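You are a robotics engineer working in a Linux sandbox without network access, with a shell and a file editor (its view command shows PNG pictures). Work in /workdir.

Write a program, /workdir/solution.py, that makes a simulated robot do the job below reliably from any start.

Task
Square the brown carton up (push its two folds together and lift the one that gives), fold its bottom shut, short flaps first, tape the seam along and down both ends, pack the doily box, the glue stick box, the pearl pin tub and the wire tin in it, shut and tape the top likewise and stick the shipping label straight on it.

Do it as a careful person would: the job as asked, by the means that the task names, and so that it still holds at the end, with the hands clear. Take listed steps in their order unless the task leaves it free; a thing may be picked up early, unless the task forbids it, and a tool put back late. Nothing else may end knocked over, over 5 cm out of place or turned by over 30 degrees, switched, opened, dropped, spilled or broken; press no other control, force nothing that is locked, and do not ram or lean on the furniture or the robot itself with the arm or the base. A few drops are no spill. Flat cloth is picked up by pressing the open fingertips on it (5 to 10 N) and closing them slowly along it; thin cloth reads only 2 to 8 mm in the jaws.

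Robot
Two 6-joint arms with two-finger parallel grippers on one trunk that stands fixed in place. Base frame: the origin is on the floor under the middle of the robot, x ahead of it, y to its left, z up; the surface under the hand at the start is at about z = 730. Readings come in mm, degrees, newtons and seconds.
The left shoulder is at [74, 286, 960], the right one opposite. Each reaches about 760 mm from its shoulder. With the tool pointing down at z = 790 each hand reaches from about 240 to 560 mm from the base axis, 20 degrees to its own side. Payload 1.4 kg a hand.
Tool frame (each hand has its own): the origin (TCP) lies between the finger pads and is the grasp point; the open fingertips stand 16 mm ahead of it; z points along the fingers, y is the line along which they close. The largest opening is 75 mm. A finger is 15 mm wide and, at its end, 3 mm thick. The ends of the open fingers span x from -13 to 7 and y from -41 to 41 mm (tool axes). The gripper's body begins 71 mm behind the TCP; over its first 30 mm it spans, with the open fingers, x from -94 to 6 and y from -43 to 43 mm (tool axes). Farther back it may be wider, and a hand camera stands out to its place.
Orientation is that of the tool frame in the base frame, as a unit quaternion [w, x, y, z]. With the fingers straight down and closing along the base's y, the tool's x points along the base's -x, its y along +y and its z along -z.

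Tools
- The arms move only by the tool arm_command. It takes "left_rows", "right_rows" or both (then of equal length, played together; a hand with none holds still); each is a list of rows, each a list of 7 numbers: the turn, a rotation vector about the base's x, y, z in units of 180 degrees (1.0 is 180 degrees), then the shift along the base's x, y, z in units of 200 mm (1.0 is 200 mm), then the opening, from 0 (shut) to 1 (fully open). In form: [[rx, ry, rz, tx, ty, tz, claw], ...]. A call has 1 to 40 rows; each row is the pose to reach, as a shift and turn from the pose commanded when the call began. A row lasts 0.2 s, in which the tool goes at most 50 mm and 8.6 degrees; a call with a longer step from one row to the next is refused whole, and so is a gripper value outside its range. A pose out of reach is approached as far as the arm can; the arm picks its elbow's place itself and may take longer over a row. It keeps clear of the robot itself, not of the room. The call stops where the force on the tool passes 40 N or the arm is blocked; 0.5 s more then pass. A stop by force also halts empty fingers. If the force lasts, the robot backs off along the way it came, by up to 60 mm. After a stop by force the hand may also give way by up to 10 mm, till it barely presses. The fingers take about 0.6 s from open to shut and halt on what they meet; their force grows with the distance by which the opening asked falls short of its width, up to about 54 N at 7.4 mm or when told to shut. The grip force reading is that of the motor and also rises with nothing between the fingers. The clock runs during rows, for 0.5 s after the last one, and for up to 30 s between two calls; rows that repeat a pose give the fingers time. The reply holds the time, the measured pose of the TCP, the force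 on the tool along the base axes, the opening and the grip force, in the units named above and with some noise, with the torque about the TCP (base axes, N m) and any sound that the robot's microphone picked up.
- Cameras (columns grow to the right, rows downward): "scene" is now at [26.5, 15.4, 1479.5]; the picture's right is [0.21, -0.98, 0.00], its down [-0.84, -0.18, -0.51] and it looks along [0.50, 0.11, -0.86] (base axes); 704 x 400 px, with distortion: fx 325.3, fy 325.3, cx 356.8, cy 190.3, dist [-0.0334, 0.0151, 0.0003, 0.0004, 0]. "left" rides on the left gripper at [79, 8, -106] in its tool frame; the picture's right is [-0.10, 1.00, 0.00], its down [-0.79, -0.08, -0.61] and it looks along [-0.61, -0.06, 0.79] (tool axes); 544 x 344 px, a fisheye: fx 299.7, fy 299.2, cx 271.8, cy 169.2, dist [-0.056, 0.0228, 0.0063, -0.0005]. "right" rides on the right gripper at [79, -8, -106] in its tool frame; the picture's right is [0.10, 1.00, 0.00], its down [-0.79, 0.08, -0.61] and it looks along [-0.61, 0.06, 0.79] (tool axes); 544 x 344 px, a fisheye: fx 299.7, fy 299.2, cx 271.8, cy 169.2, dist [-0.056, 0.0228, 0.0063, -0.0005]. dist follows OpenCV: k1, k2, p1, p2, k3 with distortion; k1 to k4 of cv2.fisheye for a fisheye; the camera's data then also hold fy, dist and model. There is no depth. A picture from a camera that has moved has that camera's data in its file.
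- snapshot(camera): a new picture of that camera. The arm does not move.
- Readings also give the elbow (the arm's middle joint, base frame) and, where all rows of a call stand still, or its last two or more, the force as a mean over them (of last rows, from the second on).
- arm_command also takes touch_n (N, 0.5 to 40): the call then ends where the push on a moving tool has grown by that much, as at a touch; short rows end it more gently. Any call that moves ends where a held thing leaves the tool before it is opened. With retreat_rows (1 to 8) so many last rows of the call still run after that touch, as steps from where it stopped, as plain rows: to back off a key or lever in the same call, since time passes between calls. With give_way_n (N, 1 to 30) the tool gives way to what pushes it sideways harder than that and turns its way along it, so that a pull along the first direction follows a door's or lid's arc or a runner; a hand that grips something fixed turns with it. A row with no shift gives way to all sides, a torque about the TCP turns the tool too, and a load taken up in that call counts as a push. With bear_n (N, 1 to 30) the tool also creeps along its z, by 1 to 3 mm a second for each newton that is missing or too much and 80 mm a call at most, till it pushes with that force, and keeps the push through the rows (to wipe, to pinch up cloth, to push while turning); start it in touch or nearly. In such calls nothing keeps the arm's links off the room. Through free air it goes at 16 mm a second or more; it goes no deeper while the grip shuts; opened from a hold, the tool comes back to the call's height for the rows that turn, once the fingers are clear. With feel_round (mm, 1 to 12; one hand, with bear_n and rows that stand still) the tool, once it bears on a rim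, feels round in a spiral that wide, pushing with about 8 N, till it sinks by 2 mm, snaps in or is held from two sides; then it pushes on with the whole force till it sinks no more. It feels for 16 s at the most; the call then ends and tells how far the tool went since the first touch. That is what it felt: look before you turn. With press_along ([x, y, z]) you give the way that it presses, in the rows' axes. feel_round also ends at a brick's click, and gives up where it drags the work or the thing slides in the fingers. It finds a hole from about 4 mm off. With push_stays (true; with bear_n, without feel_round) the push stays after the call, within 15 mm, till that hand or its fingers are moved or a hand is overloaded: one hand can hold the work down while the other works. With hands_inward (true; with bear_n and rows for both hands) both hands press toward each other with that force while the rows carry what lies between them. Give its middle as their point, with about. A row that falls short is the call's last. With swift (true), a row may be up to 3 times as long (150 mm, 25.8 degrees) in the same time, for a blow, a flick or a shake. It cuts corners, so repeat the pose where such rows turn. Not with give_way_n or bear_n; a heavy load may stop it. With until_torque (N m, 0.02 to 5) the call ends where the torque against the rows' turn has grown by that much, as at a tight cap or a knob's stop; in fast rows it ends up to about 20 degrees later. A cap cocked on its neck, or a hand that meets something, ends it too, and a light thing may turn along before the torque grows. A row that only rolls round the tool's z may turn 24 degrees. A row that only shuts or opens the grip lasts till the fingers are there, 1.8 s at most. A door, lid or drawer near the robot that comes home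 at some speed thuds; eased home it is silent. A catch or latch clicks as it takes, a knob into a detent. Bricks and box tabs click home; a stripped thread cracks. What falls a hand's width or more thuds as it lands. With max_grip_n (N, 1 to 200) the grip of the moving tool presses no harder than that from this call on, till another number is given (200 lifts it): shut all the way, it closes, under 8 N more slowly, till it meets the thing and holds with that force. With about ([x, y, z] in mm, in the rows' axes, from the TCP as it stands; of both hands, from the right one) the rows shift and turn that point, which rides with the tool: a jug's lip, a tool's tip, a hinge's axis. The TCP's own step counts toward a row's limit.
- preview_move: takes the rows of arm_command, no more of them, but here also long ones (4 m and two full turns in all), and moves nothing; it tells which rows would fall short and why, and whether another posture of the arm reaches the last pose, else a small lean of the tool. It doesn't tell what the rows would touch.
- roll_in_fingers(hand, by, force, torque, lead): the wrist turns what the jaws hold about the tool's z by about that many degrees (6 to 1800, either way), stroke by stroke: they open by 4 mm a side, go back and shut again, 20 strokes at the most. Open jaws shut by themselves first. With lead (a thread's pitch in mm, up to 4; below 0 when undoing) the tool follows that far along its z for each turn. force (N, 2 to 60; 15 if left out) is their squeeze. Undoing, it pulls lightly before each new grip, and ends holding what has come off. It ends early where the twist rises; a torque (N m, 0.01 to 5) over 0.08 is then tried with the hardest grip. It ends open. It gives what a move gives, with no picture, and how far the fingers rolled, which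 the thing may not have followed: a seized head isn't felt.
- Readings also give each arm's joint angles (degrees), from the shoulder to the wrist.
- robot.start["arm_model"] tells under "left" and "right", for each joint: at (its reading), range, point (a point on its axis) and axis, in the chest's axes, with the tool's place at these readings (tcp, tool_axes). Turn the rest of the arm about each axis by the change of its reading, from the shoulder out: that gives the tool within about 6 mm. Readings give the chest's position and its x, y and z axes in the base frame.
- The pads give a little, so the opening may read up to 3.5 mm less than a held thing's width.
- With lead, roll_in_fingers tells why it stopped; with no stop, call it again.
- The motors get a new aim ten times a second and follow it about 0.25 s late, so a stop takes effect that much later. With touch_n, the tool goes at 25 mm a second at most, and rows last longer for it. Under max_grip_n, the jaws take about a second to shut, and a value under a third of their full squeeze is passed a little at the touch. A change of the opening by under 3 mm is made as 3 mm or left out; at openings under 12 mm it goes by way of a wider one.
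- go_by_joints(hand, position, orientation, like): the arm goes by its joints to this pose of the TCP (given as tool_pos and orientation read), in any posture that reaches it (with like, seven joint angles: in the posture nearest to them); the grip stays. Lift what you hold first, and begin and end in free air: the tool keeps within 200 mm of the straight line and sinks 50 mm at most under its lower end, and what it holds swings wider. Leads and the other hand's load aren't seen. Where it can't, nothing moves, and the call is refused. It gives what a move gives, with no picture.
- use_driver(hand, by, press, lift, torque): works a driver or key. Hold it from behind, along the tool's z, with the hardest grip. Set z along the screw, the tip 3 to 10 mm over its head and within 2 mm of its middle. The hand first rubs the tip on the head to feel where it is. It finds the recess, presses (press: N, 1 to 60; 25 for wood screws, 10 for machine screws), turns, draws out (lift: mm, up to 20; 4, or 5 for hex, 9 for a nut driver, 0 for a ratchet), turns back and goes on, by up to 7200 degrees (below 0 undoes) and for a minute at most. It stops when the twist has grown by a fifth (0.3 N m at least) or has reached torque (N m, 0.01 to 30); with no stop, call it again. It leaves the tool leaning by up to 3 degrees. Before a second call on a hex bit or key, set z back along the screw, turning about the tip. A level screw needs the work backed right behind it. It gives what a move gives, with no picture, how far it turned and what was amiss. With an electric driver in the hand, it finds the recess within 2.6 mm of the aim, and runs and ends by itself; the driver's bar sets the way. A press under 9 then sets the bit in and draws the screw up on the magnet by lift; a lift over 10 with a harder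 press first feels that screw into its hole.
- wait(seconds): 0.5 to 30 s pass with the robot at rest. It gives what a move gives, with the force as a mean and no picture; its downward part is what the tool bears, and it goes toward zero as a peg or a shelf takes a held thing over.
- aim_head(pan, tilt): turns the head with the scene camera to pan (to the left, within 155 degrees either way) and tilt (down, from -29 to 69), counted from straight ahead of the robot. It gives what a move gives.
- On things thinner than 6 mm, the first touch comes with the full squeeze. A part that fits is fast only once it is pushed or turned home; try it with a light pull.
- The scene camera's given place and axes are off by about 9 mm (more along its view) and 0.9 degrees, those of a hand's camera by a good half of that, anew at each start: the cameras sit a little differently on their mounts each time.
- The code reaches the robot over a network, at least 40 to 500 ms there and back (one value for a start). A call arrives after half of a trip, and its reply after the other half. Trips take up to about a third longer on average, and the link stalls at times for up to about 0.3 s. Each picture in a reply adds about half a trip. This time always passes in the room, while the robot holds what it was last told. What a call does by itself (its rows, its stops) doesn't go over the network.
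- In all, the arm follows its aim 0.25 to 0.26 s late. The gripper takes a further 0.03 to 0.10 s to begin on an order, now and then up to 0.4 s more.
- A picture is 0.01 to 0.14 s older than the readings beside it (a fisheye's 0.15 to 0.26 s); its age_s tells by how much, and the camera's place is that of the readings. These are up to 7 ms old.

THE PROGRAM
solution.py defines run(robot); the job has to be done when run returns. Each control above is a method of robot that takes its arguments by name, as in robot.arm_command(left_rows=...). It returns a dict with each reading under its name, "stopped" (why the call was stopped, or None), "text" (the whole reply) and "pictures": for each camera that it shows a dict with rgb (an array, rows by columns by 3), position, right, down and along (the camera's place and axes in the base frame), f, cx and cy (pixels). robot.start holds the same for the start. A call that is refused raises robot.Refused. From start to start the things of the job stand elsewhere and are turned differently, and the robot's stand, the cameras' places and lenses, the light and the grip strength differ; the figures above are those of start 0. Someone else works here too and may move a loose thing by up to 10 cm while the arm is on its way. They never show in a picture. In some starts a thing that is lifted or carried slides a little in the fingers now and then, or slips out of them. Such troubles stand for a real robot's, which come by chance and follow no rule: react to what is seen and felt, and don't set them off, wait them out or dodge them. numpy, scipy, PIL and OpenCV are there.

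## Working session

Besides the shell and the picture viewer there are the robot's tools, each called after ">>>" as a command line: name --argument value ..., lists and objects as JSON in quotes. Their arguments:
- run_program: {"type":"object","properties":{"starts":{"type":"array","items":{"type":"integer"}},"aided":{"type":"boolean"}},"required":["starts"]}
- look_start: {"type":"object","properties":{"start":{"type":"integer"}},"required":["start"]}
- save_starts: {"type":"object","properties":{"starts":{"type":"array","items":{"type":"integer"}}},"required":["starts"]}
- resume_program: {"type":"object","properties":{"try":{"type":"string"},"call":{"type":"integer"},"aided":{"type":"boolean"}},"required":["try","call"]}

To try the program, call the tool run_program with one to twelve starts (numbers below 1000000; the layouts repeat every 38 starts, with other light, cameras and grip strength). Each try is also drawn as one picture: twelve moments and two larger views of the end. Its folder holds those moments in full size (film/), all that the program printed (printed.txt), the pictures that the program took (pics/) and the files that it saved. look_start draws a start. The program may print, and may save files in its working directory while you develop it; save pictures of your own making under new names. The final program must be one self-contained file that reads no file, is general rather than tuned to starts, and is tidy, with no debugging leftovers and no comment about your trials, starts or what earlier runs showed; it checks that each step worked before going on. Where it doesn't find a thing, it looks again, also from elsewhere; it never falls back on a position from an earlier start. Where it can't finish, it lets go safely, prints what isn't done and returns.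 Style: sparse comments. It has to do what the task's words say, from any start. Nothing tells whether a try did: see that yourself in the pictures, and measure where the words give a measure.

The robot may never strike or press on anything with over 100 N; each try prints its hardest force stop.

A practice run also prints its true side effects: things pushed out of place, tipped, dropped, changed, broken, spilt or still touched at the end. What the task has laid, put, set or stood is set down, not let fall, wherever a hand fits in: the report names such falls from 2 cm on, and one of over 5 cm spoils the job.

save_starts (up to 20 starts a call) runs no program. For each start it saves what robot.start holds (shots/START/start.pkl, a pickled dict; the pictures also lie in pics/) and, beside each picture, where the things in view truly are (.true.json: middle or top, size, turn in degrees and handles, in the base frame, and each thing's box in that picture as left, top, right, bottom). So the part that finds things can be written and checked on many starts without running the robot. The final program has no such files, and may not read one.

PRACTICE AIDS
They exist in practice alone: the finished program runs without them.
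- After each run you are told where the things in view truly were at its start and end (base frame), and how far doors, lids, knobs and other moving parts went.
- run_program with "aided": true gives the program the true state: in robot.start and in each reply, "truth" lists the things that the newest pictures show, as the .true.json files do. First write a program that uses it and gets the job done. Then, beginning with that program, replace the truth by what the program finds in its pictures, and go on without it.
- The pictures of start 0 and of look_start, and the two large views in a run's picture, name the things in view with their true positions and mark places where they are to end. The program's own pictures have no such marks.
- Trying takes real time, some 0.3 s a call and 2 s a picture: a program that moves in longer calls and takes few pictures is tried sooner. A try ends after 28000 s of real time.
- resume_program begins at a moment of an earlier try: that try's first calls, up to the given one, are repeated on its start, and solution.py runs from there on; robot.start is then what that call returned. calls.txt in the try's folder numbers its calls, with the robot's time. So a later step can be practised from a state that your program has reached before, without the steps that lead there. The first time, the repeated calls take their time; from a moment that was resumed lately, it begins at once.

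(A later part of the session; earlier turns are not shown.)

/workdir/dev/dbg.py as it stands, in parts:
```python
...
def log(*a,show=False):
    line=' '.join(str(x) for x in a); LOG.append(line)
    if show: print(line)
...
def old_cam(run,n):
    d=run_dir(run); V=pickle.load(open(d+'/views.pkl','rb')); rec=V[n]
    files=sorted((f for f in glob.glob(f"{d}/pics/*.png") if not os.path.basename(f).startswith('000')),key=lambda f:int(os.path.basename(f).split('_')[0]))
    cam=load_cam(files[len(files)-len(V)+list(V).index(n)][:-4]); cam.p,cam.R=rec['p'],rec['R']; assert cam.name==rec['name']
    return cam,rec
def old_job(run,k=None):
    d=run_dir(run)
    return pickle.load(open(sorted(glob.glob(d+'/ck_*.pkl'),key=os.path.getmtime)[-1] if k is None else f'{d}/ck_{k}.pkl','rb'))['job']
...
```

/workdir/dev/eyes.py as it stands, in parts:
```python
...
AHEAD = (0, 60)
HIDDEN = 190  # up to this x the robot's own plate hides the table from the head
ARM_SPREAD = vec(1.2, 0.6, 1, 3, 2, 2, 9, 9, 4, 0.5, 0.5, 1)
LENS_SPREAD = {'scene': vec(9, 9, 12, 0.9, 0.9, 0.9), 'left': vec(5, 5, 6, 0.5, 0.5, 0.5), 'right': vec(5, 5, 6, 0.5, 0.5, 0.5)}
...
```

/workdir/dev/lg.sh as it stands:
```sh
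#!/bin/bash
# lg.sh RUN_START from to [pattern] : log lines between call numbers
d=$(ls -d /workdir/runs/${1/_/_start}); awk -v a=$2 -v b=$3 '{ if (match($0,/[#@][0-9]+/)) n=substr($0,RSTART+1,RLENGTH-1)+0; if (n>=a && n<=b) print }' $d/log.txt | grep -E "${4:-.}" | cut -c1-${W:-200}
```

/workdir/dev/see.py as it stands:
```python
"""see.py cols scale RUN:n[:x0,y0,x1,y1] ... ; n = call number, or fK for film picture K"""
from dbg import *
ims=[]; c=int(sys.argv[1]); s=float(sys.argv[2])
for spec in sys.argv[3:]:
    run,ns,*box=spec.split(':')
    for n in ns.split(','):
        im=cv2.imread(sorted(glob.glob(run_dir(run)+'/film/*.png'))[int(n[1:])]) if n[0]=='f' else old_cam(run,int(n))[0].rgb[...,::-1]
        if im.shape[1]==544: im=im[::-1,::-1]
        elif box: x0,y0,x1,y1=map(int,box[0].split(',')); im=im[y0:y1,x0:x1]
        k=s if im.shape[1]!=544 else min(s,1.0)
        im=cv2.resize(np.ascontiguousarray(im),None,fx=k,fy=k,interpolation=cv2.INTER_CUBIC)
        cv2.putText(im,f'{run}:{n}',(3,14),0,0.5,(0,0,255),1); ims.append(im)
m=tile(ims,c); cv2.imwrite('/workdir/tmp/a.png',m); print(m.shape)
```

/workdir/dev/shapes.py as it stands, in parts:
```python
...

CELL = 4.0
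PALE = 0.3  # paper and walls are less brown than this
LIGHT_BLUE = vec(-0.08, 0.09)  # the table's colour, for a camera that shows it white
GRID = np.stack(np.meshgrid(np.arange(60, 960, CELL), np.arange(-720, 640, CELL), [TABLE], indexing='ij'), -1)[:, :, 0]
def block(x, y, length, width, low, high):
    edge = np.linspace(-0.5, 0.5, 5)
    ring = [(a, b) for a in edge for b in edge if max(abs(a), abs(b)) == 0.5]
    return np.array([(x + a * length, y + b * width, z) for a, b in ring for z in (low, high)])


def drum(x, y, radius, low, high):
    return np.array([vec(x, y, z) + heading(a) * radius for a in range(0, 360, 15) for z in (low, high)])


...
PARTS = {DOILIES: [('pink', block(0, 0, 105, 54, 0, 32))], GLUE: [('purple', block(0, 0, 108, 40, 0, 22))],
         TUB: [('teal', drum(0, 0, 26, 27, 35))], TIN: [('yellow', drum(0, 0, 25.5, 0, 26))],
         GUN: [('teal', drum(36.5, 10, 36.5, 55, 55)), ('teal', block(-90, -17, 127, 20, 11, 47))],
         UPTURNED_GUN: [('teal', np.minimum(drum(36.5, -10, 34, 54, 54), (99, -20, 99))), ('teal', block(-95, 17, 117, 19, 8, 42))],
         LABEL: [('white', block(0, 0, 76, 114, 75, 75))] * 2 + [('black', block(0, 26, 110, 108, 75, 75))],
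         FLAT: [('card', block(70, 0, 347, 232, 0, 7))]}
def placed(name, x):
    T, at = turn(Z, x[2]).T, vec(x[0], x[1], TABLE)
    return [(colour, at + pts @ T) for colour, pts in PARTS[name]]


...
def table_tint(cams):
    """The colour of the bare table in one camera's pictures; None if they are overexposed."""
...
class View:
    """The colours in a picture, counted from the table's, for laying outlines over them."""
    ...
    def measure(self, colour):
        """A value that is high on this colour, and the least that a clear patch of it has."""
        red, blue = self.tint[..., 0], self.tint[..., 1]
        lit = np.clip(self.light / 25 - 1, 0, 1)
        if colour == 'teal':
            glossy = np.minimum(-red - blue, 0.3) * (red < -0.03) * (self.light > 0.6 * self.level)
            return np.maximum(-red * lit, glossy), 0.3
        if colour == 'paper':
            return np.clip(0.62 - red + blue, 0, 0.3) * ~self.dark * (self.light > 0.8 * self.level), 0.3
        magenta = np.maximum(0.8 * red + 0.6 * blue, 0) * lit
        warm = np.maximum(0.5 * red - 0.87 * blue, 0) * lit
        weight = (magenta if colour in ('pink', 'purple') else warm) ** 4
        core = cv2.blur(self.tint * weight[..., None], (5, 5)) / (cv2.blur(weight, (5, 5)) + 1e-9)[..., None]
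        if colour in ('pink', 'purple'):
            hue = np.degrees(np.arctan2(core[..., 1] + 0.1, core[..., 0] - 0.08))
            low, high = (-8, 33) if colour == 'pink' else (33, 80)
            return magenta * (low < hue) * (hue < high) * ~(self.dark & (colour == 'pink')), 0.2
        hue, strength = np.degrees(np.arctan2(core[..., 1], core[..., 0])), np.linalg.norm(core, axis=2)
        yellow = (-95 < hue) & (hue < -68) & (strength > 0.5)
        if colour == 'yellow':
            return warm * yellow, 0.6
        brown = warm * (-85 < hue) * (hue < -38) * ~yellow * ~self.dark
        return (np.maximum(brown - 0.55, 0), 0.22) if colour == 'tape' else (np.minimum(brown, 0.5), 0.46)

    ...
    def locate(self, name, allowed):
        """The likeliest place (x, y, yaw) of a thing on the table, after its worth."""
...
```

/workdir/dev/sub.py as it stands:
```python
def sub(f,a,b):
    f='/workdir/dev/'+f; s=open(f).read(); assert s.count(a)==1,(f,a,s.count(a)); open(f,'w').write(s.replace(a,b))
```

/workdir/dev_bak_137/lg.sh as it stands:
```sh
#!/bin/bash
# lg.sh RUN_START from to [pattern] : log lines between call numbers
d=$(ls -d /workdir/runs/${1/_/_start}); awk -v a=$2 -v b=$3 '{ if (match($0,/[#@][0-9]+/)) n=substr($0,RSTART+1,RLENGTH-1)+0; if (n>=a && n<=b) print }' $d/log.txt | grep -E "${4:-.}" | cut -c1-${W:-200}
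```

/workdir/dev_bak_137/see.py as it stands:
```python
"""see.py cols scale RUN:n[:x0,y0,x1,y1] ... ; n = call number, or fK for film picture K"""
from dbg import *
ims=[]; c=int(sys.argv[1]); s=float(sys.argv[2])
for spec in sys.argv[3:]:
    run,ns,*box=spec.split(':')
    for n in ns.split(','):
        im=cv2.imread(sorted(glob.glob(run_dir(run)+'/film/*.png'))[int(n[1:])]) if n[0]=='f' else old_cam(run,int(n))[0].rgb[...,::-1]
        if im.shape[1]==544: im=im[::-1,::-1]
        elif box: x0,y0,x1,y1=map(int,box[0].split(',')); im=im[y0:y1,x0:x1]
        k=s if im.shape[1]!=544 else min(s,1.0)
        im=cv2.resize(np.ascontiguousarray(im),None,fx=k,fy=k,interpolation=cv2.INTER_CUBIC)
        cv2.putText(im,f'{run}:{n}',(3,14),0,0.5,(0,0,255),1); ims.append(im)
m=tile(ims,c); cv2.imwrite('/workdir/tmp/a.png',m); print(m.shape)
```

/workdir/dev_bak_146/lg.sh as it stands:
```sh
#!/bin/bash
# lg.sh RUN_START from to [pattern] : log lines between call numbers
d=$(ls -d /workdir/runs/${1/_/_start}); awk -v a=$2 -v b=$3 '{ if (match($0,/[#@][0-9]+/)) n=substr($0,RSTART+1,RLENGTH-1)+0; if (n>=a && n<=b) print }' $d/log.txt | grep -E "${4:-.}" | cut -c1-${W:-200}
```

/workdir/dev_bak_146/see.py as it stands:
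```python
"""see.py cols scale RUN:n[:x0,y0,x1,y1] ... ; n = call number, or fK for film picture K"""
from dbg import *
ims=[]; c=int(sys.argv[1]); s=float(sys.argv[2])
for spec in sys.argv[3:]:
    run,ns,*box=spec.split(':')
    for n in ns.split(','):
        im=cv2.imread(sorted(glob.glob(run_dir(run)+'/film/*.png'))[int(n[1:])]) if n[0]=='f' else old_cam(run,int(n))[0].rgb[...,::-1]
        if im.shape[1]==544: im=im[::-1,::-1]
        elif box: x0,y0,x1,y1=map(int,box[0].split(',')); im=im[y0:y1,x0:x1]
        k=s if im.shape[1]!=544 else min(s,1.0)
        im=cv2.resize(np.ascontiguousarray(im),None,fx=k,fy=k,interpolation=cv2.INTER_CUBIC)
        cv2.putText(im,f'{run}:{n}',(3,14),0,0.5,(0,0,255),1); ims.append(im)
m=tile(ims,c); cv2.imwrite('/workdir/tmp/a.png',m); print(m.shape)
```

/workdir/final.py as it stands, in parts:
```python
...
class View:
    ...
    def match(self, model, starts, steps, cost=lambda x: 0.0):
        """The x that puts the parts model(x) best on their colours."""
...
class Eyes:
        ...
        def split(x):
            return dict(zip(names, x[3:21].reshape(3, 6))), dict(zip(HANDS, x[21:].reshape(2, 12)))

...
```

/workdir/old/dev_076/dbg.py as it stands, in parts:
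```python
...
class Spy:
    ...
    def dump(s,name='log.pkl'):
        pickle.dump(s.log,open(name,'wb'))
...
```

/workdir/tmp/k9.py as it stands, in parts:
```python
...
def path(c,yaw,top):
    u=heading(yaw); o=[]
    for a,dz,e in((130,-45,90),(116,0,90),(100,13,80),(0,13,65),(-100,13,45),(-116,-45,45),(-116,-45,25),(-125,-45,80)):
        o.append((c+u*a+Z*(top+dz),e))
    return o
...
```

```bash
cd /workdir/dev; python3 see.py 2 1.0 150_7006:165,231,243,342; W=190 ./lg.sh 150_7006 0 100 '@.*(gun|tub)|==|!!' | head -20
```

```text
(800, 1408, 3)
== 0 finding the things call 0 t0 | c[391, 30, 732] y-103 t0
@66 locate tape gun worth 0.47 [ 215.5 -324.9   14.9] err [ -0.5 -23.9] 36.9 0.1s
@66 locate upturned tape gun worth 0.13 [ 447.3 -218.3  -26. ] err [231.3  82.7] -4.0 0.1s
@67 locate tape gun worth 0.48 [ 217.9 -325.5   18.6] err [  1.9 -24.5] 40.6 0.1s
@67 locate upturned tape gun worth 0.13 [ 444.1 -219.8  -26.8] err [228.1  81.2] -4.8 0.1s
@69 locate tape gun worth 0.60 [ 218.8 -289.9  -40. ] err [ 2.8 11.1] -18.0 0.1s
@69 locate upturned tape gun worth 0.14 [ 448.  -217.8  -30.4] err [232.   83.2] -8.4 0.1s
@69 locate pearl pin tub worth 0.89 [ 479.9 -268.2    0. ] err [-1.1  2.8] 0.0 0.0s
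== 1 squaring the carton up call 69 t104 | c[391, 30, 732] y-103 t0 lw=2
@72 locate pearl pin tub worth 0.89 [ 479.8 -267.9    0. ] err [-1.2  3.1] 0.0 0.0s
@73 locate pearl pin tub worth 0.89 [ 480.  -268.1    0. ] err [-1.   2.9] 0.0 0.0s
@76 confirm pearl pin tub  err [-2.1  3.1] 0.0
@97 locate pearl pin tub worth 0.89 [ 380.3 -366.2    0. ] err [-0.7  2.8] 0.0 0.0s
```

View /workdir/tmp/a.png

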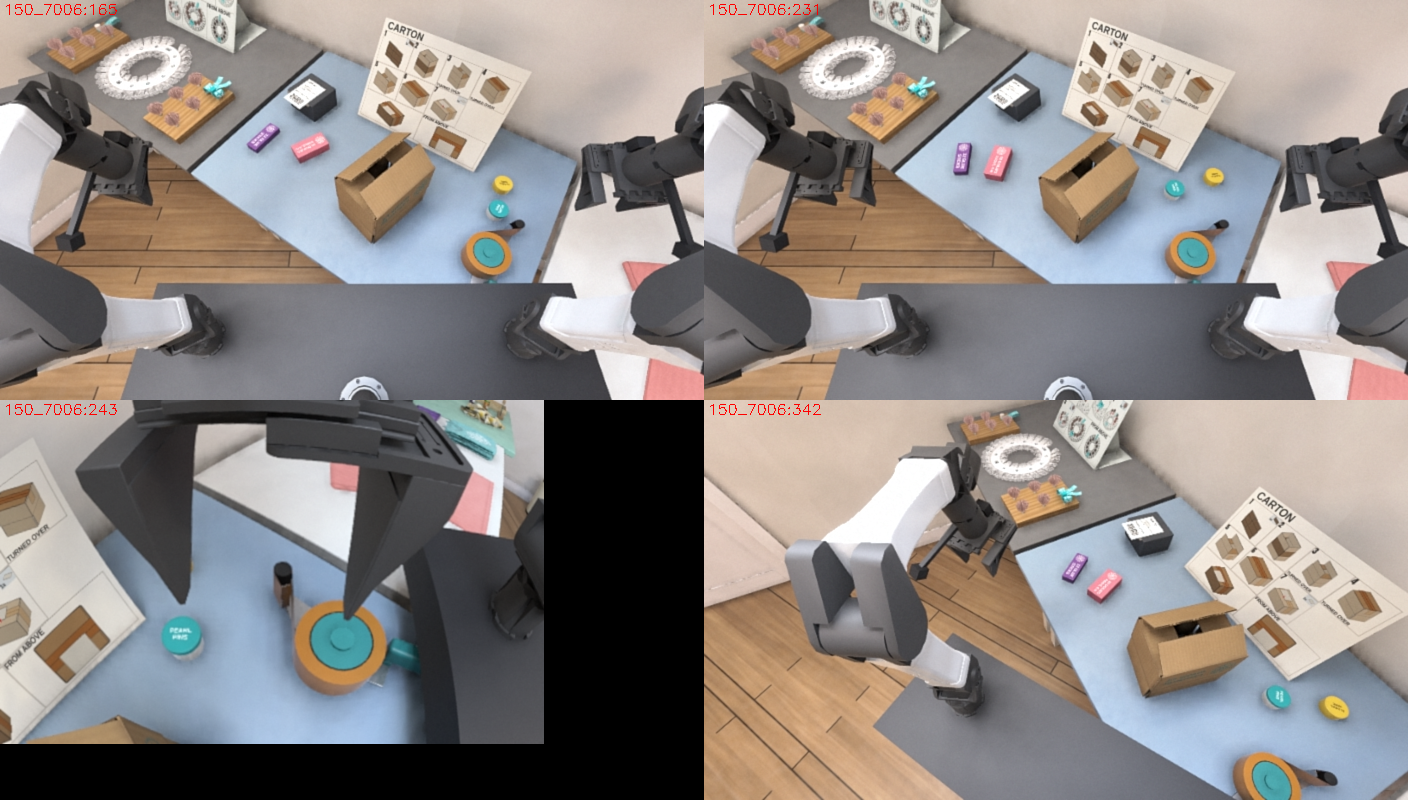

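```bash
cd /workdir/dev; cat room.py; sed -n 150,274p dbg.py
```

```text
from core import *

LENGTH, WIDTH, HEIGHT, FLAP, BOARD = 200.0, 140.0, 91.0, 70.5, 3.5
SHORT_HEIGHT, FLOOR = 84.0, 7.0
TALL, LOW = 161.5, 92.75  # the upper long hinges, with the lower flaps open and shut
DOILIES, GLUE, TUB, TIN = 'doily box', 'glue stick box', 'pearl pin tub', 'wire tin'
GUN, UPTURNED_GUN, LABEL, POSTER = 'tape gun', 'upturned tape gun', 'shipping label', 'poster'
FLAT, CARTON, FOOT, WALLS = 'flat carton', 'carton', "carton's foot", "carton's walls"
SIZE = {DOILIES: (105, 54, 32), GLUE: (108, 40, 22), TUB: (52, 52, 35), TIN: (51, 51, 26)}
ROUND = (TUB, TIN)
FALLEN = {GUN: (UPTURNED_GUN,)}  # the other ways in which a thing may lie

# Upright prisms in each thing's own frame: middle x and y, turn, length, width, corner radius, height.
SHAPE = {name: [(0, 0, 0, l, w, w / 2 * (name in ROUND), h)] for name, (l, w, h) in SIZE.items()}
SHAPE[GUN] = [(-89, -17, 0, 128, 24, 0, 48), (36.5, 10, 0, 105, 105, 52, 58), (110, -33, -30, 96, 40, 10, 56)]
SHAPE[UPTURNED_GUN] = np.array(SHAPE[GUN]) * (1, -1, -1, 1, 1, 1, 1)
SHAPE[LABEL] = [(0, 26, 0, 120, 118, 0, 75), (0, 0, 0, 76, 114, 0, 76)]
SHAPE[FLAT] = [(70, 0, 0, 347, 232, 0, 10)]
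SHAPE[FOOT] = [(0, 0, 0, 207, 147, 0, 90)]
SHAPE[CARTON] = [(0, 0, 0, 227, 167, 0, 172)]  # with room for its flaps to lean
SHAPE[WALLS] = [wall for side in (-1, 1) for out, height in ((2, LOW), (10, 160))
                for wall in ((side * (100 + out), 0, 0, 4, 160, 0, height), (0, side * (70 + out), 0, 220, 4, 0, height))]
SHAPE[POSTER] = [(25 + 40 * k, 0, 0, 50, 420, 0, 70 + 70 * k) for k in range(4)]


def axes(yaw):
    return heading(yaw), heading(yaw + 90)


def tilted(a, b, deg):
    return a * math.cos(math.radians(deg)) + b * math.sin(math.radians(deg))


def prisms(name, c, yaw):
    out = np.array(SHAPE[name], float)
    out[:, :2] = c[:2] + out[:, :2] @ turn(Z, yaw)[:2, :2].T
    out[:, 2] += yaw
    return out


def gaps(points, blocks):
    """Distance of each point from the nearest prism."""
    x, y = (points[..., None, :2] - blocks[:, :2]).T
    cos, sin = (f(np.radians(blocks[:, 2])) for f in (np.cos, np.sin))
    a = np.abs(x.T * cos + y.T * sin) - blocks[:, 3] / 2 + blocks[:, 5]
    b = np.abs(y.T * cos - x.T * sin) - blocks[:, 4] / 2 + blocks[:, 5]
    aside = np.hypot(np.maximum(a, 0), np.maximum(b, 0)) + np.minimum(np.maximum(a, b), 0) - blocks[:, 5]
    return np.maximum(aside, points[..., 2:] - TABLE - blocks[:, 6]).min(-1)


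def footprint(blocks, spacing=20):
    """Points on the table that cover the prisms."""
    out = []
    for x, y, yaw, length, width, radius, _ in blocks:
        a, b = np.meshgrid(*(np.linspace(-s / 2, s / 2, int(s / spacing) + 2) for s in (length, width)))
        u, v = axes(yaw)
        pts = vec(x, y, TABLE) + a.reshape(-1, 1) * u + b.reshape(-1, 1) * v
        out.append(pts[gaps(pts, np.array([[x, y, yaw, length, width, radius, 1]])) < 4])
    return np.vstack(out)


def above(p, height):
    """A place on the way down to p, clear of the robot's own stand."""
    return np.maximum(p + Z * height, (245, -999, 0))


def hand_balls(jaws):
    """The hand as spheres (x, y, z, radius) in the tool's frame; the fingertips come first."""
    finger = ((5.5, 14.5, 1.5), (-6.5, 14.5, 1.5), (3, 0, 4), (-20, 0, 4), (0, -22, 7), (-38, -22, 7),
              (-4, -48, 11), (-45, -48, 11), (-84, -52, 11))
    balls = [(x, s * (jaws / 2 + r), z, r) for x, z, r in finger for s in (-1, 1)]
    balls += [(x, y, -71, 11) for x in (-84, -44, -4) for y in (-33, 0, 33)]
    balls += [(79, 0, -119, 17), (40, 0, -117, 8)] + [(-44, 0, z, 34) for z in (-120, -165, -210)]
    return np.array(balls, float)


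def clearance(p, R, jaws, blocks):
    """Room between the hand and the prisms, the robot's own stand and (but for the fingertips) the table."""
    balls = hand_balls(jaws)
    at = p + balls[:, :3] @ R.T
    room = np.minimum(gaps(at, blocks), np.maximum(at[:, 0] - np.interp(at[:, 2], (765, 805), (156, 172)), at[:, 2] - 872))
    room[8:] = np.minimum(room[8:], at[8:, 2] - TABLE)
    return float((room - balls[:, 3]).min())
        if hasattr(cls,name): wrap_(cls,name,lambda s,a,r,dt,name=name: log(f'@{spy.n} {name}',np.round(r,2).tolist() if name in('taped','label_seen') and not isinstance(r,Exception) else r,f'{dt:.1f}s',show=name in('taped','label_seen')))
    for cls in (Upset,Stuck):
        def init(s,*a,cls=cls): Exception.__init__(s,*a); log(f'!! #{spy.n} {cls.__name__}',*[str(x)[:110] for x in a],where(),show=True)
        cls.__init__=init
def state_line(spy):
    T=spy.truth; o=carton_state(T)
    if 'brown carton' in T:
        c,yaw,_=true_carton(T); u,v=axes(yaw)
        for n in (*SIZE,LABEL):
            t=T.get(n)
            if t and np.linalg.norm(t['centre'][:2]-c[:2])<110: d=t['centre']-c; o+=f" | {n.split()[0]} {d@u:.0f},{d@v:.0f},{d[2]:.0f} y{wrap(t['yaw']-yaw,180):.0f} t{t['tilt']}"
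    return o
def save(job,spy,name):
    rig=job.rig; keep=rig.robot,rig.state; rig.robot=None; rig.state={k:v for k,v in rig.state.items() if k!='pictures'}
    pickle.dump(dict(job=job,n=spy.n,truth=spy.truth),open(f'ck_{name}.pkl','wb')); rig.robot,rig.state=keep
def begin(robot,ck=None):
    spy=Spy(robot); watch(spy)
    if not ck: spy.job=Job(Rig(spy)); return spy,spy.job
    run,name=ck.split('/')
    d=pickle.load(open(run_dir(run)+f'/ck_{name}.pkl','rb'))
    job=spy.job=d['job']; fresh=Job(Rig.__new__(Rig)); job.__dict__={**fresh.__dict__,**job.__dict__}; job.eyes.__dict__={**fresh.eyes.__dict__,**job.eyes.__dict__}; job.rig.robot=spy; job.home=job.rig.home; job.rig.heard=''
    if 'left_tool_pos' in robot.start: job.rig.state=robot.start
    spy.n=d['n']; spy.truth={**d['truth'],**spy.truth}
    return spy,job
def finish():
    open('log.txt','w').write('\n'.join(LOG)+'\n'); pickle.dump(VIEWS,open('views.pkl','wb')); LOG.clear(); VIEWS.clear()
def debug_run(robot,ck=None,last=99,brief=False,upset=0,before=None,faults=None):
    spy,job=begin(robot,ck); faults and inject(spy,*faults); first=int(ck.split('/')[1]) if ck else 0
    try:
        if before: before(job)
        if upset:
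            rig=job.rig; spy.n=upset
            for h in HANDS: rig.aim[h],rig.order[h],rig.jaws[h]=rig.pose(h),rig.reading(h),rig.opening(h)
            job.withdraw()
        for k,(name,*step) in enumerate(job.steps()):
            if k<first: continue
            save(job,spy,k)
            log(f'== {k} {name} call {spy.n} t{spy.time:.0f} |',state_line(spy),show=not brief)
            if k>last: break
            job.attempt(*step)
        else: log('== done call',spy.n,f't{spy.time:.0f}',state_line(spy),show=True)
    except Stuck: log('STUCK in',k,name,state_line(spy),show=True)
    except Exception: log(traceback.format_exc()[-1500:],show=True)
    finally: finish()
def run_dir(run): return sorted(glob.glob(f'/workdir/runs/{run}_*' if '_' not in run else f'/workdir/runs/{run.replace("_","_start")}'))[-1]
def old_cam(run,n):
    d=run_dir(run); V=pickle.load(open(d+'/views.pkl','rb')); rec=V[n]
    files=sorted((f for f in glob.glob(f"{d}/pics/*.png") if not os.path.basename(f).startswith('000')),key=lambda f:int(os.path.basename(f).split('_')[0]))
    cam=load_cam(files[len(files)-len(V)+list(V).index(n)][:-4]); cam.p,cam.R=rec['p'],rec['R']; assert cam.name==rec['name']
    return cam,rec
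def old_job(run,k=None):
    d=run_dir(run)
    return pickle.load(open(sorted(glob.glob(d+'/ck_*.pkl'),key=os.path.getmtime)[-1] if k is None else f'{d}/ck_{k}.pkl','rb'))['job']
def old_view(run,n):
    """The View of call n of a run, with its calibrated pose and record."""
    cam,rec=old_cam(run,n); tints=old_job(run).eyes.tints
    return View(cam,tints[cam.name] if cam.name in tints else table_tint([cam])),rec

class DryRobot:
    """Follows each command perfectly."""
    Refused=Halt
class DryRig(Rig):
    def __init__(s,start=2,verbose=1):
        s.kin=offline_kin(start); s.aim=dict(HOME); s.jaws={h:75. for h in HANDS}; s.verbose=verbose; s.worst=[99,999,999]; s.state={}; s.robot=None; s.heard=''; s.job=None
    def pose(s,h): return s.aim[h]
    def force(s,h): return Z*0
    def opening(s,h): return s.jaws[h]
    def wait(s,t): pass
    def home(s,*hands):
        for h in hands or HANDS: s.follow({h:[s.eased(h,s.aim[h][0]+Z*max(0,1000-s.aim[h][0][2]),s.aim[h][1]),HOME[h]]})
    def play(s,tracks,**o):
        m={h:99 for h in tracks}; gap=999; pl=999
        for i in range(len(next(iter(tracks.values())))):
            for h,t in tracks.items():
                s.aim[h],s.jaws[h]=t[i][:2],t[i][2]; m[h]=min(m[h],s.kin[h].margin(*t[i][:2])); pl=min(pl,plate_clear(*t[i]))
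            gap=min(gap,arm_gap(s.kin,*[(*s.aim[h],s.jaws[h]) for h in HANDS],s.job.hold))
        s.worst=[min(s.worst[0],*m.values()),min(s.worst[1],gap),min(s.worst[2],pl)]
        if s.verbose and (s.verbose>1 or min(m.values())<8 or gap<25 or pl<15):
            print('  ',where(),{h[0]:round(v) for h,v in m.items()},'gap',round(gap),'plate',round(pl))
class DryEyes(Eyes):
    def expect(s,*a,**k): pass
    def confirm(s,h,name,trust=0): return s.places[name]
def dry(start=2,verbose=1,press=False):
    rig=DryRig(start,verbose); job=Job(rig); job.eyes=DryEyes(rig); rig.job=job; job.bear=lambda h,f: 0.0
    if not press: job.press=lambda h,p,R,*a: (p,R)
    return job

def spy_gun(pictures=True):
    """After each stroke with the gun: its true pose in the carton's frame."""
    follow=getattr(Rig.follow,'plain',Rig.follow)
    def f(s,paths,*a,**k):
        r=follow(s,paths,*a,**k); spy=s.robot; w=where()
        if w.startswith(('draw','tape:')) and 'right' in paths and spy.job.hold:
            cam=s.snap('scene'); T=spy.truth; g=T['teal tape gun']; c,yaw,_=true_carton(T); u,v=axes(yaw)
            top=c+Z*((TALL if T['brown carton']['centre'][2]>820 else LOW)+BOARD/2)
            d=vec(*g['handles'][0])-g['centre']; t=math.degrees(math.atan2(-d@u,d[2]))+math.degrees(math.atan2(17,94))*-1
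            x=-tilted(Z,-u,t); y=cross(-v,x); at=g['centre']+x*ROLLER[0]+y*ROLLER[1]-top
            p,R=s.pose('right'); G=R@spy.job.hold[1].T; est=p+G@(ROLLER-spy.job.hold[0])-top
            log(f'  g#{spy.n} {w} true {vec(at@u,at@v,at[2])} tilt {t:.0f} side {math.degrees(math.asin(unit(d)@v)):.0f} | est {vec(est@u,est@v,est[2])} tilt {math.degrees(math.atan2(G[:,0]@u,-G[2,0])):.0f} | F{s.force("right")@np.column_stack([u,v,Z])} ',show=True)
        return r
    f.plain=follow; Rig.follow=f

def draw_plan(view,blocks=(),masks=(),x0=150,x1=850,y0=-650,y1=550,s=0.8):
    im=rectify(view.cam,TABLE,x0,x1,y0,y1,s,100)
    P=lambda p: np.column_stack([(y1-p[:,1])*s,(x1-p[:,0])*s]).astype(np.int32)
    for mask,col in masks:
        for c in cv2.findContours(mask.astype(np.uint8),cv2.RETR_LIST,cv2.CHAIN_APPROX_NONE)[0]: cv2.polylines(im,[P(GRID[c[:,0,1],c[:,0,0]])],True,col,1)
    for B,col in blocks:
        for c in cv2.findContours((gaps(GRID,B)<0).astype(np.uint8),cv2.RETR_LIST,cv2.CHAIN_APPROX_NONE)[0]: cv2.polylines(im,[P(GRID[c[:,0,1],c[:,0,0]])],True,col,1)
    return im

def inject(spy,chance,most=3,only=None,seed=0):
    """Opens the carrying hand by itself now and then, to try the recovery."""
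    rng=np.random.default_rng(int(np.asarray(spy.start['pictures']['scene']['rgb']).sum())+seed if 'pictures' in spy.start else seed)
    play=Rig.play; left=[most]
    def faulty(s,tracks,carrying=False,**k):
        w=where(); n=len(next(iter(tracks.values())))
        if carrying and left[0] and len(tracks)==1 and not w.startswith(('draw','stand_up','flip')) and (not only or re.search(only,w)) and rng.random()<chance*min(1,n/14):
            left[0]-=1; (h,t),=tracks.items(); i=int(rng.integers(0,n)); o=s.opening(h)
            t=t+[t[-1]]*3
            play(s,{h:t[:i]+[(p,R,min(75,o+16)) for p,R,_ in t[i:i+3]]+[(*t[i+2][:2],min(75,o+16))]*2},**k)
            s.grip(h,0)
            raise Upset(f'INJECTED drop row {i}/{n} at {s.pose(h)[0].round()} {w}')
        return play(s,tracks,carrying,**k)
    faulty.plain=play.plain; Rig.play=faulty
```

```bash
cd /workdir; nproc; ls runs | wc -l; for d in runs/*; do [ -f $d/views.pkl ] && echo $d | sed 's/.*\///; s/_.*//' ; done | sort -n | uniq -c | tail -30 | tr '\n' ' '; echo; grep -h "locate tape gun" runs/1[2-5][0-9]_*/log.txt | wc -l; df -h /workdir | tail -1; sed -n 100,149p dev/dbg.py
```

```text
2
305
      1 113       1 114       6 115       7 116       7 117      10 118      12 126       1 127      12 128       1 129       1 130       1 131      12 132       8 133       1 134      12 135       1 136       1 137       2 138       2 139      12 140       1 142       1 143       1 144       1 145       1 146       1 147       1 148      12 149      12 150 
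726
/dev/vda        252G   13G   70G  15% /
    o+=[(p+R@vec(79,0,-119),16),(p+R@vec(40,0,-117),10),(p+R@vec(-88,0,-100),10)]
    return np.array([a for a,b in o]),np.array([b for a,b in o])
GUN_SPHERES=np.array([(x,-17,0,17) for x in range(-145,-20,20)]+[(36.5+36*math.cos(a),10+36*math.sin(a),z,17) for a in np.arange(0,6.2,.785) for z in(-12,12)]+[(140.5,-49.5,z,13) for z in(-16,16)]+[(105,-30,z,13) for z in(-16,16)])
def arm_gap(K,left,right,hold=None):
    A=arm_spheres(K['left'],*left);B=arm_spheres(K['right'],*right)
    if A is None or B is None: return -99
    if hold is not None:
        B=np.vstack([B[0],right[0]+(GUN_SPHERES[:,:3]-hold[0])@hold[1]@right[1].T]),np.r_[B[1],GUN_SPHERES[:,3]]
    return (np.linalg.norm(A[0][:,None]-B[0],axis=2)-A[1][:,None]-B[1]).min()

VIEWS={}
def watch(spy):
    """Logs what the eyes find beside the truth."""
    def wrap_(cls,name,after):
        f=getattr(cls,name); f=getattr(f,'plain',f)
        def g(s,*a,**k):
            t=time.process_time()
            try: r=f(s,*a,**k)
            except (Upset,Stuck) as e:
                after(s,a,e,time.process_time()-t); raise
            after(s,a,r,time.process_time()-t); return r
        g.plain=f; setattr(cls,name,g)
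    def err(name,at):
        t=spy.truth.get(TRUTH_NAME.get(name))
        if not t: return ''
        c,yaw=(true_carton(spy.truth)[:2] if name==FLAT else (vec(*t['centre']),t['yaw']))
        return f"err {(at[0]-c)[:2]} {0 if name in ROUND else wrap(at[1]-yaw,180):.1f}"+('' if t['name'] in spy.fresh else ' (old)')+(f" TILT {t['tilt']}" if name!=FLAT and (t['tilt'] or 0)>8 and name!=GUN else '')
    TRACE[:]=[lambda *a: log('  ~',*a,show=a[0]=='label' and a[2]>0.1)]
    play=getattr(Rig.play,'plain',Rig.play)
    def checked(s,tracks,*a,**k):
        at={h:(*s.aim[h],s.jaws[h]) for h in HANDS}; m=99; gap=pl=999; n=len(next(iter(tracks.values())))
        for i in sorted({*range(0,n,2),n-1}):
            for h,t in tracks.items(): at[h]=t[i]; m=min(m,s.kin[h].margin(*t[i][:2])); pl=min(pl,plate_clear(*t[i]))
            if np.linalg.norm(at['left'][0]-at['right'][0])<450: gap=min(gap,arm_gap(s.kin,at['left'],at['right'],spy.job.hold))
        if m<3 or gap<8 or pl<8: log(f'  ? #{spy.n+1} {where()} margin {m:.0f} gap {gap:.0f} plate {pl:.0f}')
        return play(s,tracks,*a,**k)
    checked.plain=play; Rig.play=checked
    def snap(s,a,cam,dt): VIEWS[spy.n]=dict(name=cam.name,p=cam.p,R=cam.R,truth={k:v for k,v in spy.truth.items() if k in spy.fresh},where=where(),hands={h:(*s.pose(h),s.opening(h)) for h in HANDS})
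    wrap_(Rig,'snap',snap)
    wrap_(View,'locate',lambda s,a,r,dt: log(f'@{spy.n} locate {a[0]} worth {r[0]:.2f} {r[1]}',err(a[0],place(r[1])),f'{dt:.1f}s'))
    wrap_(Eyes,'confirm',lambda s,a,r,dt: log(f'@{spy.n} confirm {a[1]}',r if isinstance(r,Exception) else '',err(a[1],s.places[a[1]])))
    def carton_(s,a,r,dt):
        o=''
        if 'brown carton' in spy.truth:
            c,yaw,sk=true_carton(spy.truth); o=f'err {(r[0]-c)[:2]} {wrap(r[1]-yaw,180):.1f} {r[2]-sk:.1f} | '+carton_state(spy.truth)
        log(f'@{spy.n} carton {r[0][:2]} {r[1]:.1f} skew {r[2]:.1f} {r[3]} agree {r[4]:.2f}',o,f'{dt:.1f}s')
    wrap_(Eyes,'carton',carton_)
    wrap_(Eyes,'expect',lambda s,a,r,dt: log(f'@{spy.n} expect',r if isinstance(r,Exception) else r-vec(*a[1][:2],a[2]),carton_state(spy.truth)))
    wrap_(Eyes,'solve',lambda s,a,r,dt: log(f'@{spy.n} solve',r if isinstance(r,Exception) else f'{r[1]:.2f} {r[0]}',f'{dt:.1f}s'))
    for cls,name in ((Taper,'taped'),(Packer,'packed'),(Labeller,'label_seen'),(Taper,'parking'),(Dragger,'drag_plan'),(Packer,'spot'),(Job,'squaring_place')):
```

```bash
cd /workdir/dev; cat > /workdir/tmp/gunset.py <<'E'
import sys; sys.path.insert(0,'/workdir/dev')
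from dbg import *
rows=[]
for f in sorted(glob.glob('/workdir/runs/1[2-5][0-9]_*/log.txt')):
    run=f.split('/')[-2].replace('_start','_')
    for l in open(f):
        m=re.match(r'@(\d+) locate tape gun worth ([\d.]+) \[(.*?)\] err \[(.*?)\] (\S+)(.*)',l)
        if m:
            x=np.array(m[3].split(),float); e=np.array(m[4].split(),float)
            rows.append((run,int(m[1]),float(m[2]),x,e,float(m[5]),m[6]))
print(len(rows))
for r in rows:
    if r[2]>0.45 and (np.linalg.norm(r[4])>10 or abs(r[5])>6): print(r[0],int(r[0].split('_')[1])%38,*r[1:])
pickle.dump(rows,open('/workdir/tmp/gunrows.pkl','wb'))
E
python3 /workdir/tmp/gunset.py
```

```text
726
126_4004 14 66 0.51 [ 216.4 -310.5   -2.4] [ 0.4 -9.5] 19.6  0.2s
126_4004 14 161 0.51 [ 213.1 -308.9   -3.4] [-2.9 -7.9] 18.6  0.1s
128_4016 26 192 0.83 [ 526.2 -418.7   57.5] [4.2 9.3] 1.5  0.2s
128_4016 26 194 0.83 [ 526.  -418.6   57.3] [4.  9.4] 1.3  0.2s
128_4016 26 409 0.83 [ 537.5 -415.3   56. ] [6.5 8.7] 0.0  0.1s
128_4016 26 458 0.84 [ 534.4 -404.7   54. ] [5.4 9.3] 0.0  0.2s
128_4016 26 559 0.83 [ 530.2 -418.9   55.8] [6.2 9.1] 0.8  0.2s
128_4017 27 235 0.84 [ 486.2 -456.3   56.1] [4.2 9.7] 1.1  0.2s
128_4017 27 237 0.84 [ 486.4 -456.8   55.2] [4.4 9.2] 0.2  0.2s
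128_4017 27 553 0.84 [ 486.1 -455.3   55.8] [4.1 9.7] 1.8  0.2s
132_4031 3 66 0.49 [ 215.9 -323.    12. ] [  0.9 -22. ] 36.0  0.2s
132_4031 3 67 0.49 [ 215.4 -321.7    9.2] [  0.4 -20.7] 33.2  0.2s
132_4031 3 69 0.5 [ 216.1 -315.2    2. ] [  1.1 -14.2] 26.0  0.2s
132_4031 3 168 0.49 [ 215.2 -321.3    9.4] [  0.2 -20.3] 33.4  0.2s
132_4031 3 170 0.5 [ 359.1 -426.1  -57.5] [ 144.1 -125.1] -33.5  0.2s
132_4031 3 172 0.52 [ 214.5 -316.     3.2] [ -0.5 -15. ] 27.2  0.2s
132_4032 4 447 0.47 [ 717.5 -505.4  144. ] [115.5  -5.4] -39.0  0.1s
132_4034 6 66 0.86 [ 504.4 -474.8   16.8] [7.4 7.2] 0.8  0.3s
132_4034 6 165 0.86 [ 505.5 -474.2   17.9] [8.5 7.8] 1.9  0.3s
132_4034 6 209 0.85 [ 487.6 -461.    56.2] [6.6 8. ] 1.2  0.3s
132_4034 6 211 0.85 [ 487.6 -461.    56.2] [6.6 8. ] 1.2  0.3s
132_4034 6 453 0.85 [ 491.8 -457.4   57. ] [7.8 8.6] 2.0  0.2s
132_4034 6 548 0.85 [ 494.6 -455.4   58. ] [6.6 8.6] 2.0  0.2s
132_4034 6 563 0.86 [ 502.8 -476.1   15.6] [7.8 7.9] 0.6  0.2s
133_4040 12 259 0.86 [ 634.4 -245.7  -20.8] [ 337.4 -304.7] 22.2  (old) 0.2s
133_4041 13 243 0.78 [ 643.8 -391.8   87.2] [112.8   5.2] 23.2  (old) 0.2s
133_4042 14 66 0.57 [ 217. -292.  -32.] [1. 9.] -10.0  0.2s
135_4051 23 66 0.85 [ 472.1 -448.    20.1] [8.1 6. ] 1.1  0.2s
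135_4051 23 163 0.85 [ 472.1 -447.8   20.6] [8.1 6.2] 1.6  0.3s
135_4051 23 209 0.83 [ 488.5 -458.5   54.8] [8.5 7.5] 0.8  0.3s
135_4051 23 211 0.83 [ 488.7 -458.5   54.8] [8.7 7.5] 0.8  0.3s
135_4051 23 535 0.83 [ 489.3 -454.9   55.2] [7.3 7.1] 0.2  0.1s
135_4051 23 550 0.85 [ 470.1 -448.    20. ] [8.1 6. ] 1.0  0.1s
140_4055 27 149 0.85 [ 477.9 -442.4   22. ] [6.9 7.6] 1.0  0.2s
140_4055 27 207 0.84 [ 487.2 -456.1   55.6] [7.2 7.9] 0.6  0.2s
140_4055 27 209 0.84 [ 487.1 -455.7   55.8] [7.1 8.3] 0.8  0.2s
140_4055 27 447 0.83 [ 487.8 -459.1   56.4] [5.8 8.9] 1.4  0.2s
140_4055 27 542 0.84 [ 488.7 -458.8   56. ] [7.7 8.2] 1.0  0.2s
140_4055 27 557 0.85 [ 477.1 -444.9   21.8] [8.1 7.1] 0.8  0.1s
142_5022 6 161 0.83 [ 505.5 -476.6   18.8] [8.5 5.4] 2.8  0.3s
150_7006 14 66 0.47 [ 215.5 -324.9   14.9] [ -0.5 -23.9] 36.9  0.1s
150_7006 14 67 0.48 [ 217.9 -325.5   18.6] [  1.9 -24.5] 40.6  0.1s
150_7006 14 69 0.6 [ 218.8 -289.9  -40. ] [ 2.8 11.1] -18.0  0.1s
150_7006 14 165 0.7 [ 285.4 -318.2  141.9] [ 69.4 -17.2] -16.1  0.2s
150_7006 14 231 0.52 [ 384.2 -304.2   -2.8] [168.2  -3.2] 19.2  0.2s
150_7006 14 255 0.52 [ 382.5 -303.4   -2.4] [166.5  -2.4] 19.6  0.2s
150_7006 14 282 0.5 [ 380.5 -303.4   -3.6] [172.5  -3.4] 23.4  0.1s
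150_7006 14 284 0.5 [ 379.5 -303.    -2. ] [171.5  -3. ] 25.0  0.1s
150_7006 14 311 0.49 [ 381.  -302.8   -2.6] [173.   -2.8] 24.4  0.1s
150_7006 14 313 0.5 [ 379.9 -302.1   -2. ] [171.9  -2.1] 25.0  0.1s
150_7006 14 340 0.5 [ 379.4 -302.6   -2.4] [171.4  -2.6] 24.6  0.1s
```

```bash
cd /workdir; cp -r dev dev_bak_150; cd dev; python3 - <<'E'
from sub import sub
sub('shapes.py',"""CELL = 4.0
""","""CELL = 4.0
HIDDEN = 190  # up to this x the robot's own plate hides the table from the head
""")
sub('eyes.py',"""HIDDEN = 190  # up to this x the robot's own plate hides the table from the head
""","")
sub('shapes.py',"""         GUN: [('teal', drum(36.5, 10, 36.5, 55, 55)), ('teal', block(-90, -17, 127, 20, 11, 47))],""",
"""         GUN: [('teal', drum(36.5, 10, 36.5, 55, 55)), ('teal', block(-90, -17, 127, 20, 11, 47)),
               *[('dark', drum(140.5, -49.5, 12, 50, 56))] * 2],""")
sub('shapes.py',"""    return [(colour, at + pts @ T) for colour, pts in PARTS[name]]""",
"""    seen = (HIDDEN if name == GUN else -999, -999, 0)
    return [(colour, np.maximum(at + pts @ T, seen)) for colour, pts in PARTS[name]]""")
sub('shapes.py',"""        if colour == 'paper':""","""        if colour == 'dark':
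            return self.dark.astype(np.float32), 1.0
        if colour == 'paper':""")
E
cat > /workdir/tmp/gunev.py <<'E'
import sys; sys.path.insert(0,sys.argv[1])
from dbg import *
rows=pickle.load(open('/workdir/tmp/gunrows.pkl','rb'))
k=int(sys.argv[2]); out=[]; jobs={}
for i,(run,n,w,x,e,dy,rest) in enumerate(rows):
    if i%2!=k or 'old' in rest: continue
    if len(sys.argv)>3 and int(run.split('_')[1])%38 not in (3,14): continue
    try:
        cam,rec=old_cam(run,n)
        if run not in jobs: jobs={run:old_job(run)}
        eyes=jobs[run].eyes
        v=View(cam,eyes.tints[cam.name] if cam.name in eyes.tints else table_tint([cam]))
    except Exception as ex: continue
    t=rec['truth'].get('teal tape gun')
    w2,x2=v.locate(GUN,eyes.on_table); wu,xu=v.locate(UPTURNED_GUN,eyes.on_table)
    out.append((run,n,cam.name,w,x,w2,x2,wu,t))
pickle.dump(out,open(f'/workdir/tmp/gunev{k}.pkl','wb'))
E
cd /workdir/tmp; time (python3 gunev.py /workdir/dev 0 q & python3 gunev.py /workdir/dev 1 q; wait)
python3 - <<'E'
import pickle,numpy as np
np.set_printoptions(precision=1,suppress=True)
R=sorted(pickle.load(open('/workdir/tmp/gunev0.pkl','rb'))+pickle.load(open('/workdir/tmp/gunev1.pkl','rb')),key=lambda r:r[:2])
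for run,n,c,w,x,w2,x2,wu,t in R:
    if t and t['centre'][0]<260: print(run,n,c,'%.2f'%w,x,'-> %.2f'%w2,x2,'up %.2f'%wu,t and (t['centre'],t['yaw']))
E
```

```text
126_4004 66 scene 0.51 [ 216.4 -310.5   -2.4] -> 0.85 [ 212.1 -299.1  -20. ] up 0.12 ([216.0, -301.0, 759.0], -22.0)
126_4004 161 scene 0.51 [ 213.1 -308.9   -3.4] -> 0.86 [ 214.  -299.2  -20.4] up 0.07 ([216.0, -301.0, 759.0], -22.0)
132_4031 66 scene 0.49 [ 215.9 -323.    12. ] -> 0.83 [ 214.5 -298.7  -23.2] up 0.08 ([215.0, -301.0, 759.0], -24.0)
132_4031 67 scene 0.49 [ 215.4 -321.7    9.2] -> 0.83 [ 214.  -298.6  -23.2] up 0.08 ([215.0, -301.0, 759.0], -24.0)
132_4031 69 scene 0.50 [ 216.1 -315.2    2. ] -> 0.85 [ 216.1 -300.1  -24. ] up 0.05 ([215.0, -301.0, 759.0], -24.0)
132_4031 168 scene 0.49 [ 215.2 -321.3    9.4] -> 0.84 [ 214.3 -299.1  -23.1] up 0.12 ([215.0, -301.0, 759.0], -24.0)
132_4031 170 scene 0.50 [ 359.1 -426.1  -57.5] -> 0.85 [ 216.  -300.5  -23.2] up 0.13 ([215.0, -301.0, 759.0], -24.0)
132_4031 172 scene 0.52 [ 214.5 -316.     3.2] -> 0.82 [ 214.7 -298.1  -23.6] up 0.10 ([215.0, -301.0, 759.0], -24.0)
133_4042 66 scene 0.57 [ 217. -292.  -32.] -> 0.86 [ 214.4 -300.2  -20.8] up 0.13 ([216.0, -301.0, 759.0], -22.0)
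133_4042 161 scene 0.56 [ 217.7 -298.3  -22.4] -> 0.86 [ 214.4 -300.2  -20.8] up 0.05 ([216.0, -301.0, 759.0], -22.0)
133_4042 172 scene 0.55 [ 215.1 -297.5  -22.9] -> 0.86 [ 214.4 -300.1  -20.8] up 0.05 ([216.0, -301.0, 759.0], -22.0)
133_4042 189 scene 0.55 [ 214.9 -297.1  -23.6] -> 0.86 [ 215.2 -300.   -21.1] up 0.05 ([216.0, -301.0, 759.0], -22.0)
150_7006 66 scene 0.47 [ 215.5 -324.9   14.9] -> 0.84 [ 211.6 -300.5  -20.8] up 0.13 ([216.0, -301.0, 759.0], -22.0)
150_7006 67 scene 0.48 [ 217.9 -325.5   18.6] -> 0.84 [ 211.7 -300.5  -20.8] up 0.13 ([216.0, -301.0, 759.0], -22.0)
150_7006 69 scene 0.60 [ 218.8 -289.9  -40. ] -> 0.84 [ 216.5 -296.8  -24. ] up 0.14 ([216.0, -301.0, 759.0], -22.0)
150_7006 165 scene 0.70 [ 285.4 -318.2  141.9] -> 0.84 [ 211.4 -300.6  -20.5] up 0.21 ([216.0, -301.0, 759.0], -22.0)
150_7006 231 scene 0.52 [ 384.2 -304.2   -2.8] -> 0.84 [ 211.7 -300.5  -20.8] up 0.16 ([216.0, -301.0, 759.0], -22.0)
150_7006 255 scene 0.52 [ 382.5 -303.4   -2.4] -> 0.84 [ 211.2 -301.   -20.6] up 0.16 ([216.0, -301.0, 759.0], -22.0)
150_7006 282 scene 0.50 [ 380.5 -303.4   -3.6] -> 0.82 [ 203.8 -298.7  -25.1] up 0.10 ([208.0, -300.0, 759.0], -27.0)
150_7006 284 scene 0.50 [ 379.5 -303.    -2. ] -> 0.83 [ 202.9 -302.2  -24.2] up 0.08 ([208.0, -300.0, 759.0], -27.0)
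150_7006 311 scene 0.49 [ 381.  -302.8   -2.6] -> 0.82 [ 204.4 -298.5  -25.8] up 0.11 ([208.0, -300.0, 759.0], -27.0)
150_7006 313 scene 0.50 [ 379.9 -302.1   -2. ] -> 0.84 [ 202.2 -303.9  -24.4] up 0.07 ([208.0, -300.0, 759.0], -27.0)
150_7006 340 scene 0.50 [ 379.4 -302.6   -2.4] -> 0.82 [ 203.8 -299.1  -25.3] up 0.10 ([208.0, -300.0, 759.0], -27.0)
150_7006 342 scene 0.54 [ 203.3 -300.4  -24.2] -> 0.83 [ 203.8 -301.3  -24.2] up 0.05 ([208.0, -300.0, 759.0], -27.0)
real	0m12.246s
user	0m21.979s
sys	0m0.239s
```

```bash
cd /workdir/tmp; time (python3 gunev.py /workdir/dev 0 & python3 gunev.py /workdir/dev 1; wait)
cat > gunrep.py <<'E'
import pickle,numpy as np
np.set_printoptions(precision=1,suppress=True)
R=sorted(pickle.load(open('/workdir/tmp/gunev0.pkl','rb'))+pickle.load(open('/workdir/tmp/gunev1.pkl','rb')),key=lambda r:r[:2])
print(len(R)); E0=[];E1=[];W=[]
wr=lambda a:(a+180)%360-180
for run,n,c,w,x,w2,x2,wu,t in R:
    if not t: print('no truth',run,n,c,'%.2f %.2f %.2f'%(w,w2,wu)); continue
    e=lambda x:np.r_[x[:2]-t['centre'][:2],(x[2]-t['yaw']+90)%180-90]
    if w>0.7 and t['centre'][0]>260 and np.abs(e(x)).max()<15: E0.append(e(x));E1.append(e(x2));W.append((w,w2,wu))
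    if w2<0.75 or np.abs(e(x2)).max()>11: print(run,n,c,'%.2f'%w,x,'-> %.2f'%w2,x2,'up %.2f'%wu,(t['centre'],t['yaw'],t['tilt']))
for E in (E0,E1): print(np.mean(E,0),np.std(E,0))
print(np.percentile(W,[0,1,50,100],axis=0)*100)
E
python3 gunrep.py
```

```text
710
126_4007 78 scene 0.86 [ 427.1 -391.5   20.2] -> 0.69 [ 425.6 -393.1   19.4] up 0.10 ([426.0, -393.0, 759.0], 20.0, 0)
132_4032 447 scene 0.47 [ 717.5 -505.4  144. ] -> 0.31 [ 655.5 -493.7  -20.2] up 0.61 ([602.0, -500.0, 757.0], -177.0, 176)
132_4032 466 scene 0.36 [ 629.  -510.2  139.8] -> 0.29 [ 579.6 -475.5  -48. ] up 0.62 ([526.0, -458.0, 757.0], 163.0, 176)
132_4032 481 scene 0.36 [ 624.7 -512.3  140.1] -> 0.26 [ 577.2 -478.6  -47.1] up 0.61 ([522.0, -460.0, 757.0], 163.0, 176)
132_4032 496 scene 0.33 [ 620.8 -528.6  139.1] -> 0.16 [ 612.2 -528.1  145.6] up 0.58 ([525.0, -463.0, 757.0], 157.0, 176)
132_4032 512 scene 0.21 [ 418.2 -552.   113.5] -> 0.16 [ 402.3 -563.2   85. ] up 0.78 ([482.0, -458.0, 757.0], 56.0, 176)
132_4033 231 scene 0.75 [ 449.  -500.3   57.6] -> 0.75 [ 449.  -501.    57.2] up 0.69 ([447.0, -500.0, 759.0], 56.0, 0)
132_4033 255 scene 0.72 [ 448.5 -500.2   58. ] -> 0.72 [ 449.2 -500.8   57. ] up 0.23 ([447.0, -500.0, 759.0], 56.0, 0)
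132_4033 257 scene 0.72 [ 448.6 -500.4   58. ] -> 0.72 [ 449.3 -501.    57. ] up 0.39 ([447.0, -500.0, 759.0], 56.0, 0)
132_4033 469 scene 0.73 [ 448.2 -497.7   57.4] -> 0.73 [ 449.3 -498.6   57. ] up 0.34 ([446.0, -498.0, 759.0], 56.0, 0)
133_4036 517 scene 0.14 [ 601.4 -546.9  134.3] -> 0.23 [ 639.8 -527.5  136. ] up 0.54 ([559.0, -451.0, 757.0], 131.0, 176)
133_4036 533 scene 0.22 [ 407.4 -517.7  126.9] -> 0.19 [ 392.  -529.1   98. ] up 0.75 ([447.0, -417.0, 757.0], 66.0, 176)
133_4038 566 scene 0.16 [ 588.6 -549.   135.6] -> 0.24 [ 582.7 -540.7  128. ] up 0.60 ([520.0, -433.0, 757.0], 138.0, 176)
133_4038 582 scene 0.20 [ 405.  -555.2   88. ] -> 0.09 [ 405.1 -574.3   96.2] up 0.77 ([489.0, -444.0, 757.0], 58.0, 176)
135_4046 433 scene 0.74 [ 445.5 -477.1   58. ] -> 0.74 [ 446.2 -478.2   56.6] up 0.69 ([447.0, -476.0, 759.0], 57.0, 0)
135_4046 444 scene 0.75 [ 445.6 -476.9   57.8] -> 0.75 [ 446.4 -478.3   56.6] up 0.00 ([447.0, -476.0, 759.0], 57.0, 0)
150_7010 438 scene 0.74 [ 444.1 -476.9   60. ] -> 0.75 [ 447.  -478.2   57.6] up 0.69 ([448.0, -476.0, 759.0], 57.0, 0)
150_7010 449 scene 0.75 [ 447.  -477.8   58.8] -> 0.75 [ 447.2 -478.2   57.8] up 0.69 ([448.0, -476.0, 759.0], 57.0, 0)
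[1.9 2.1 0.7] [2.4 3.5 0.7]
[2.  1.4 0.1] [2.3 3.5 0.6]
[[72.  69.2  0. ]
 [75.  74.8  0. ]
 [84.  83.9  8.6]
 [88.  88.8 69.5]]
real	3m0.093s
user	5m47.126s
sys	0m3.156s
```

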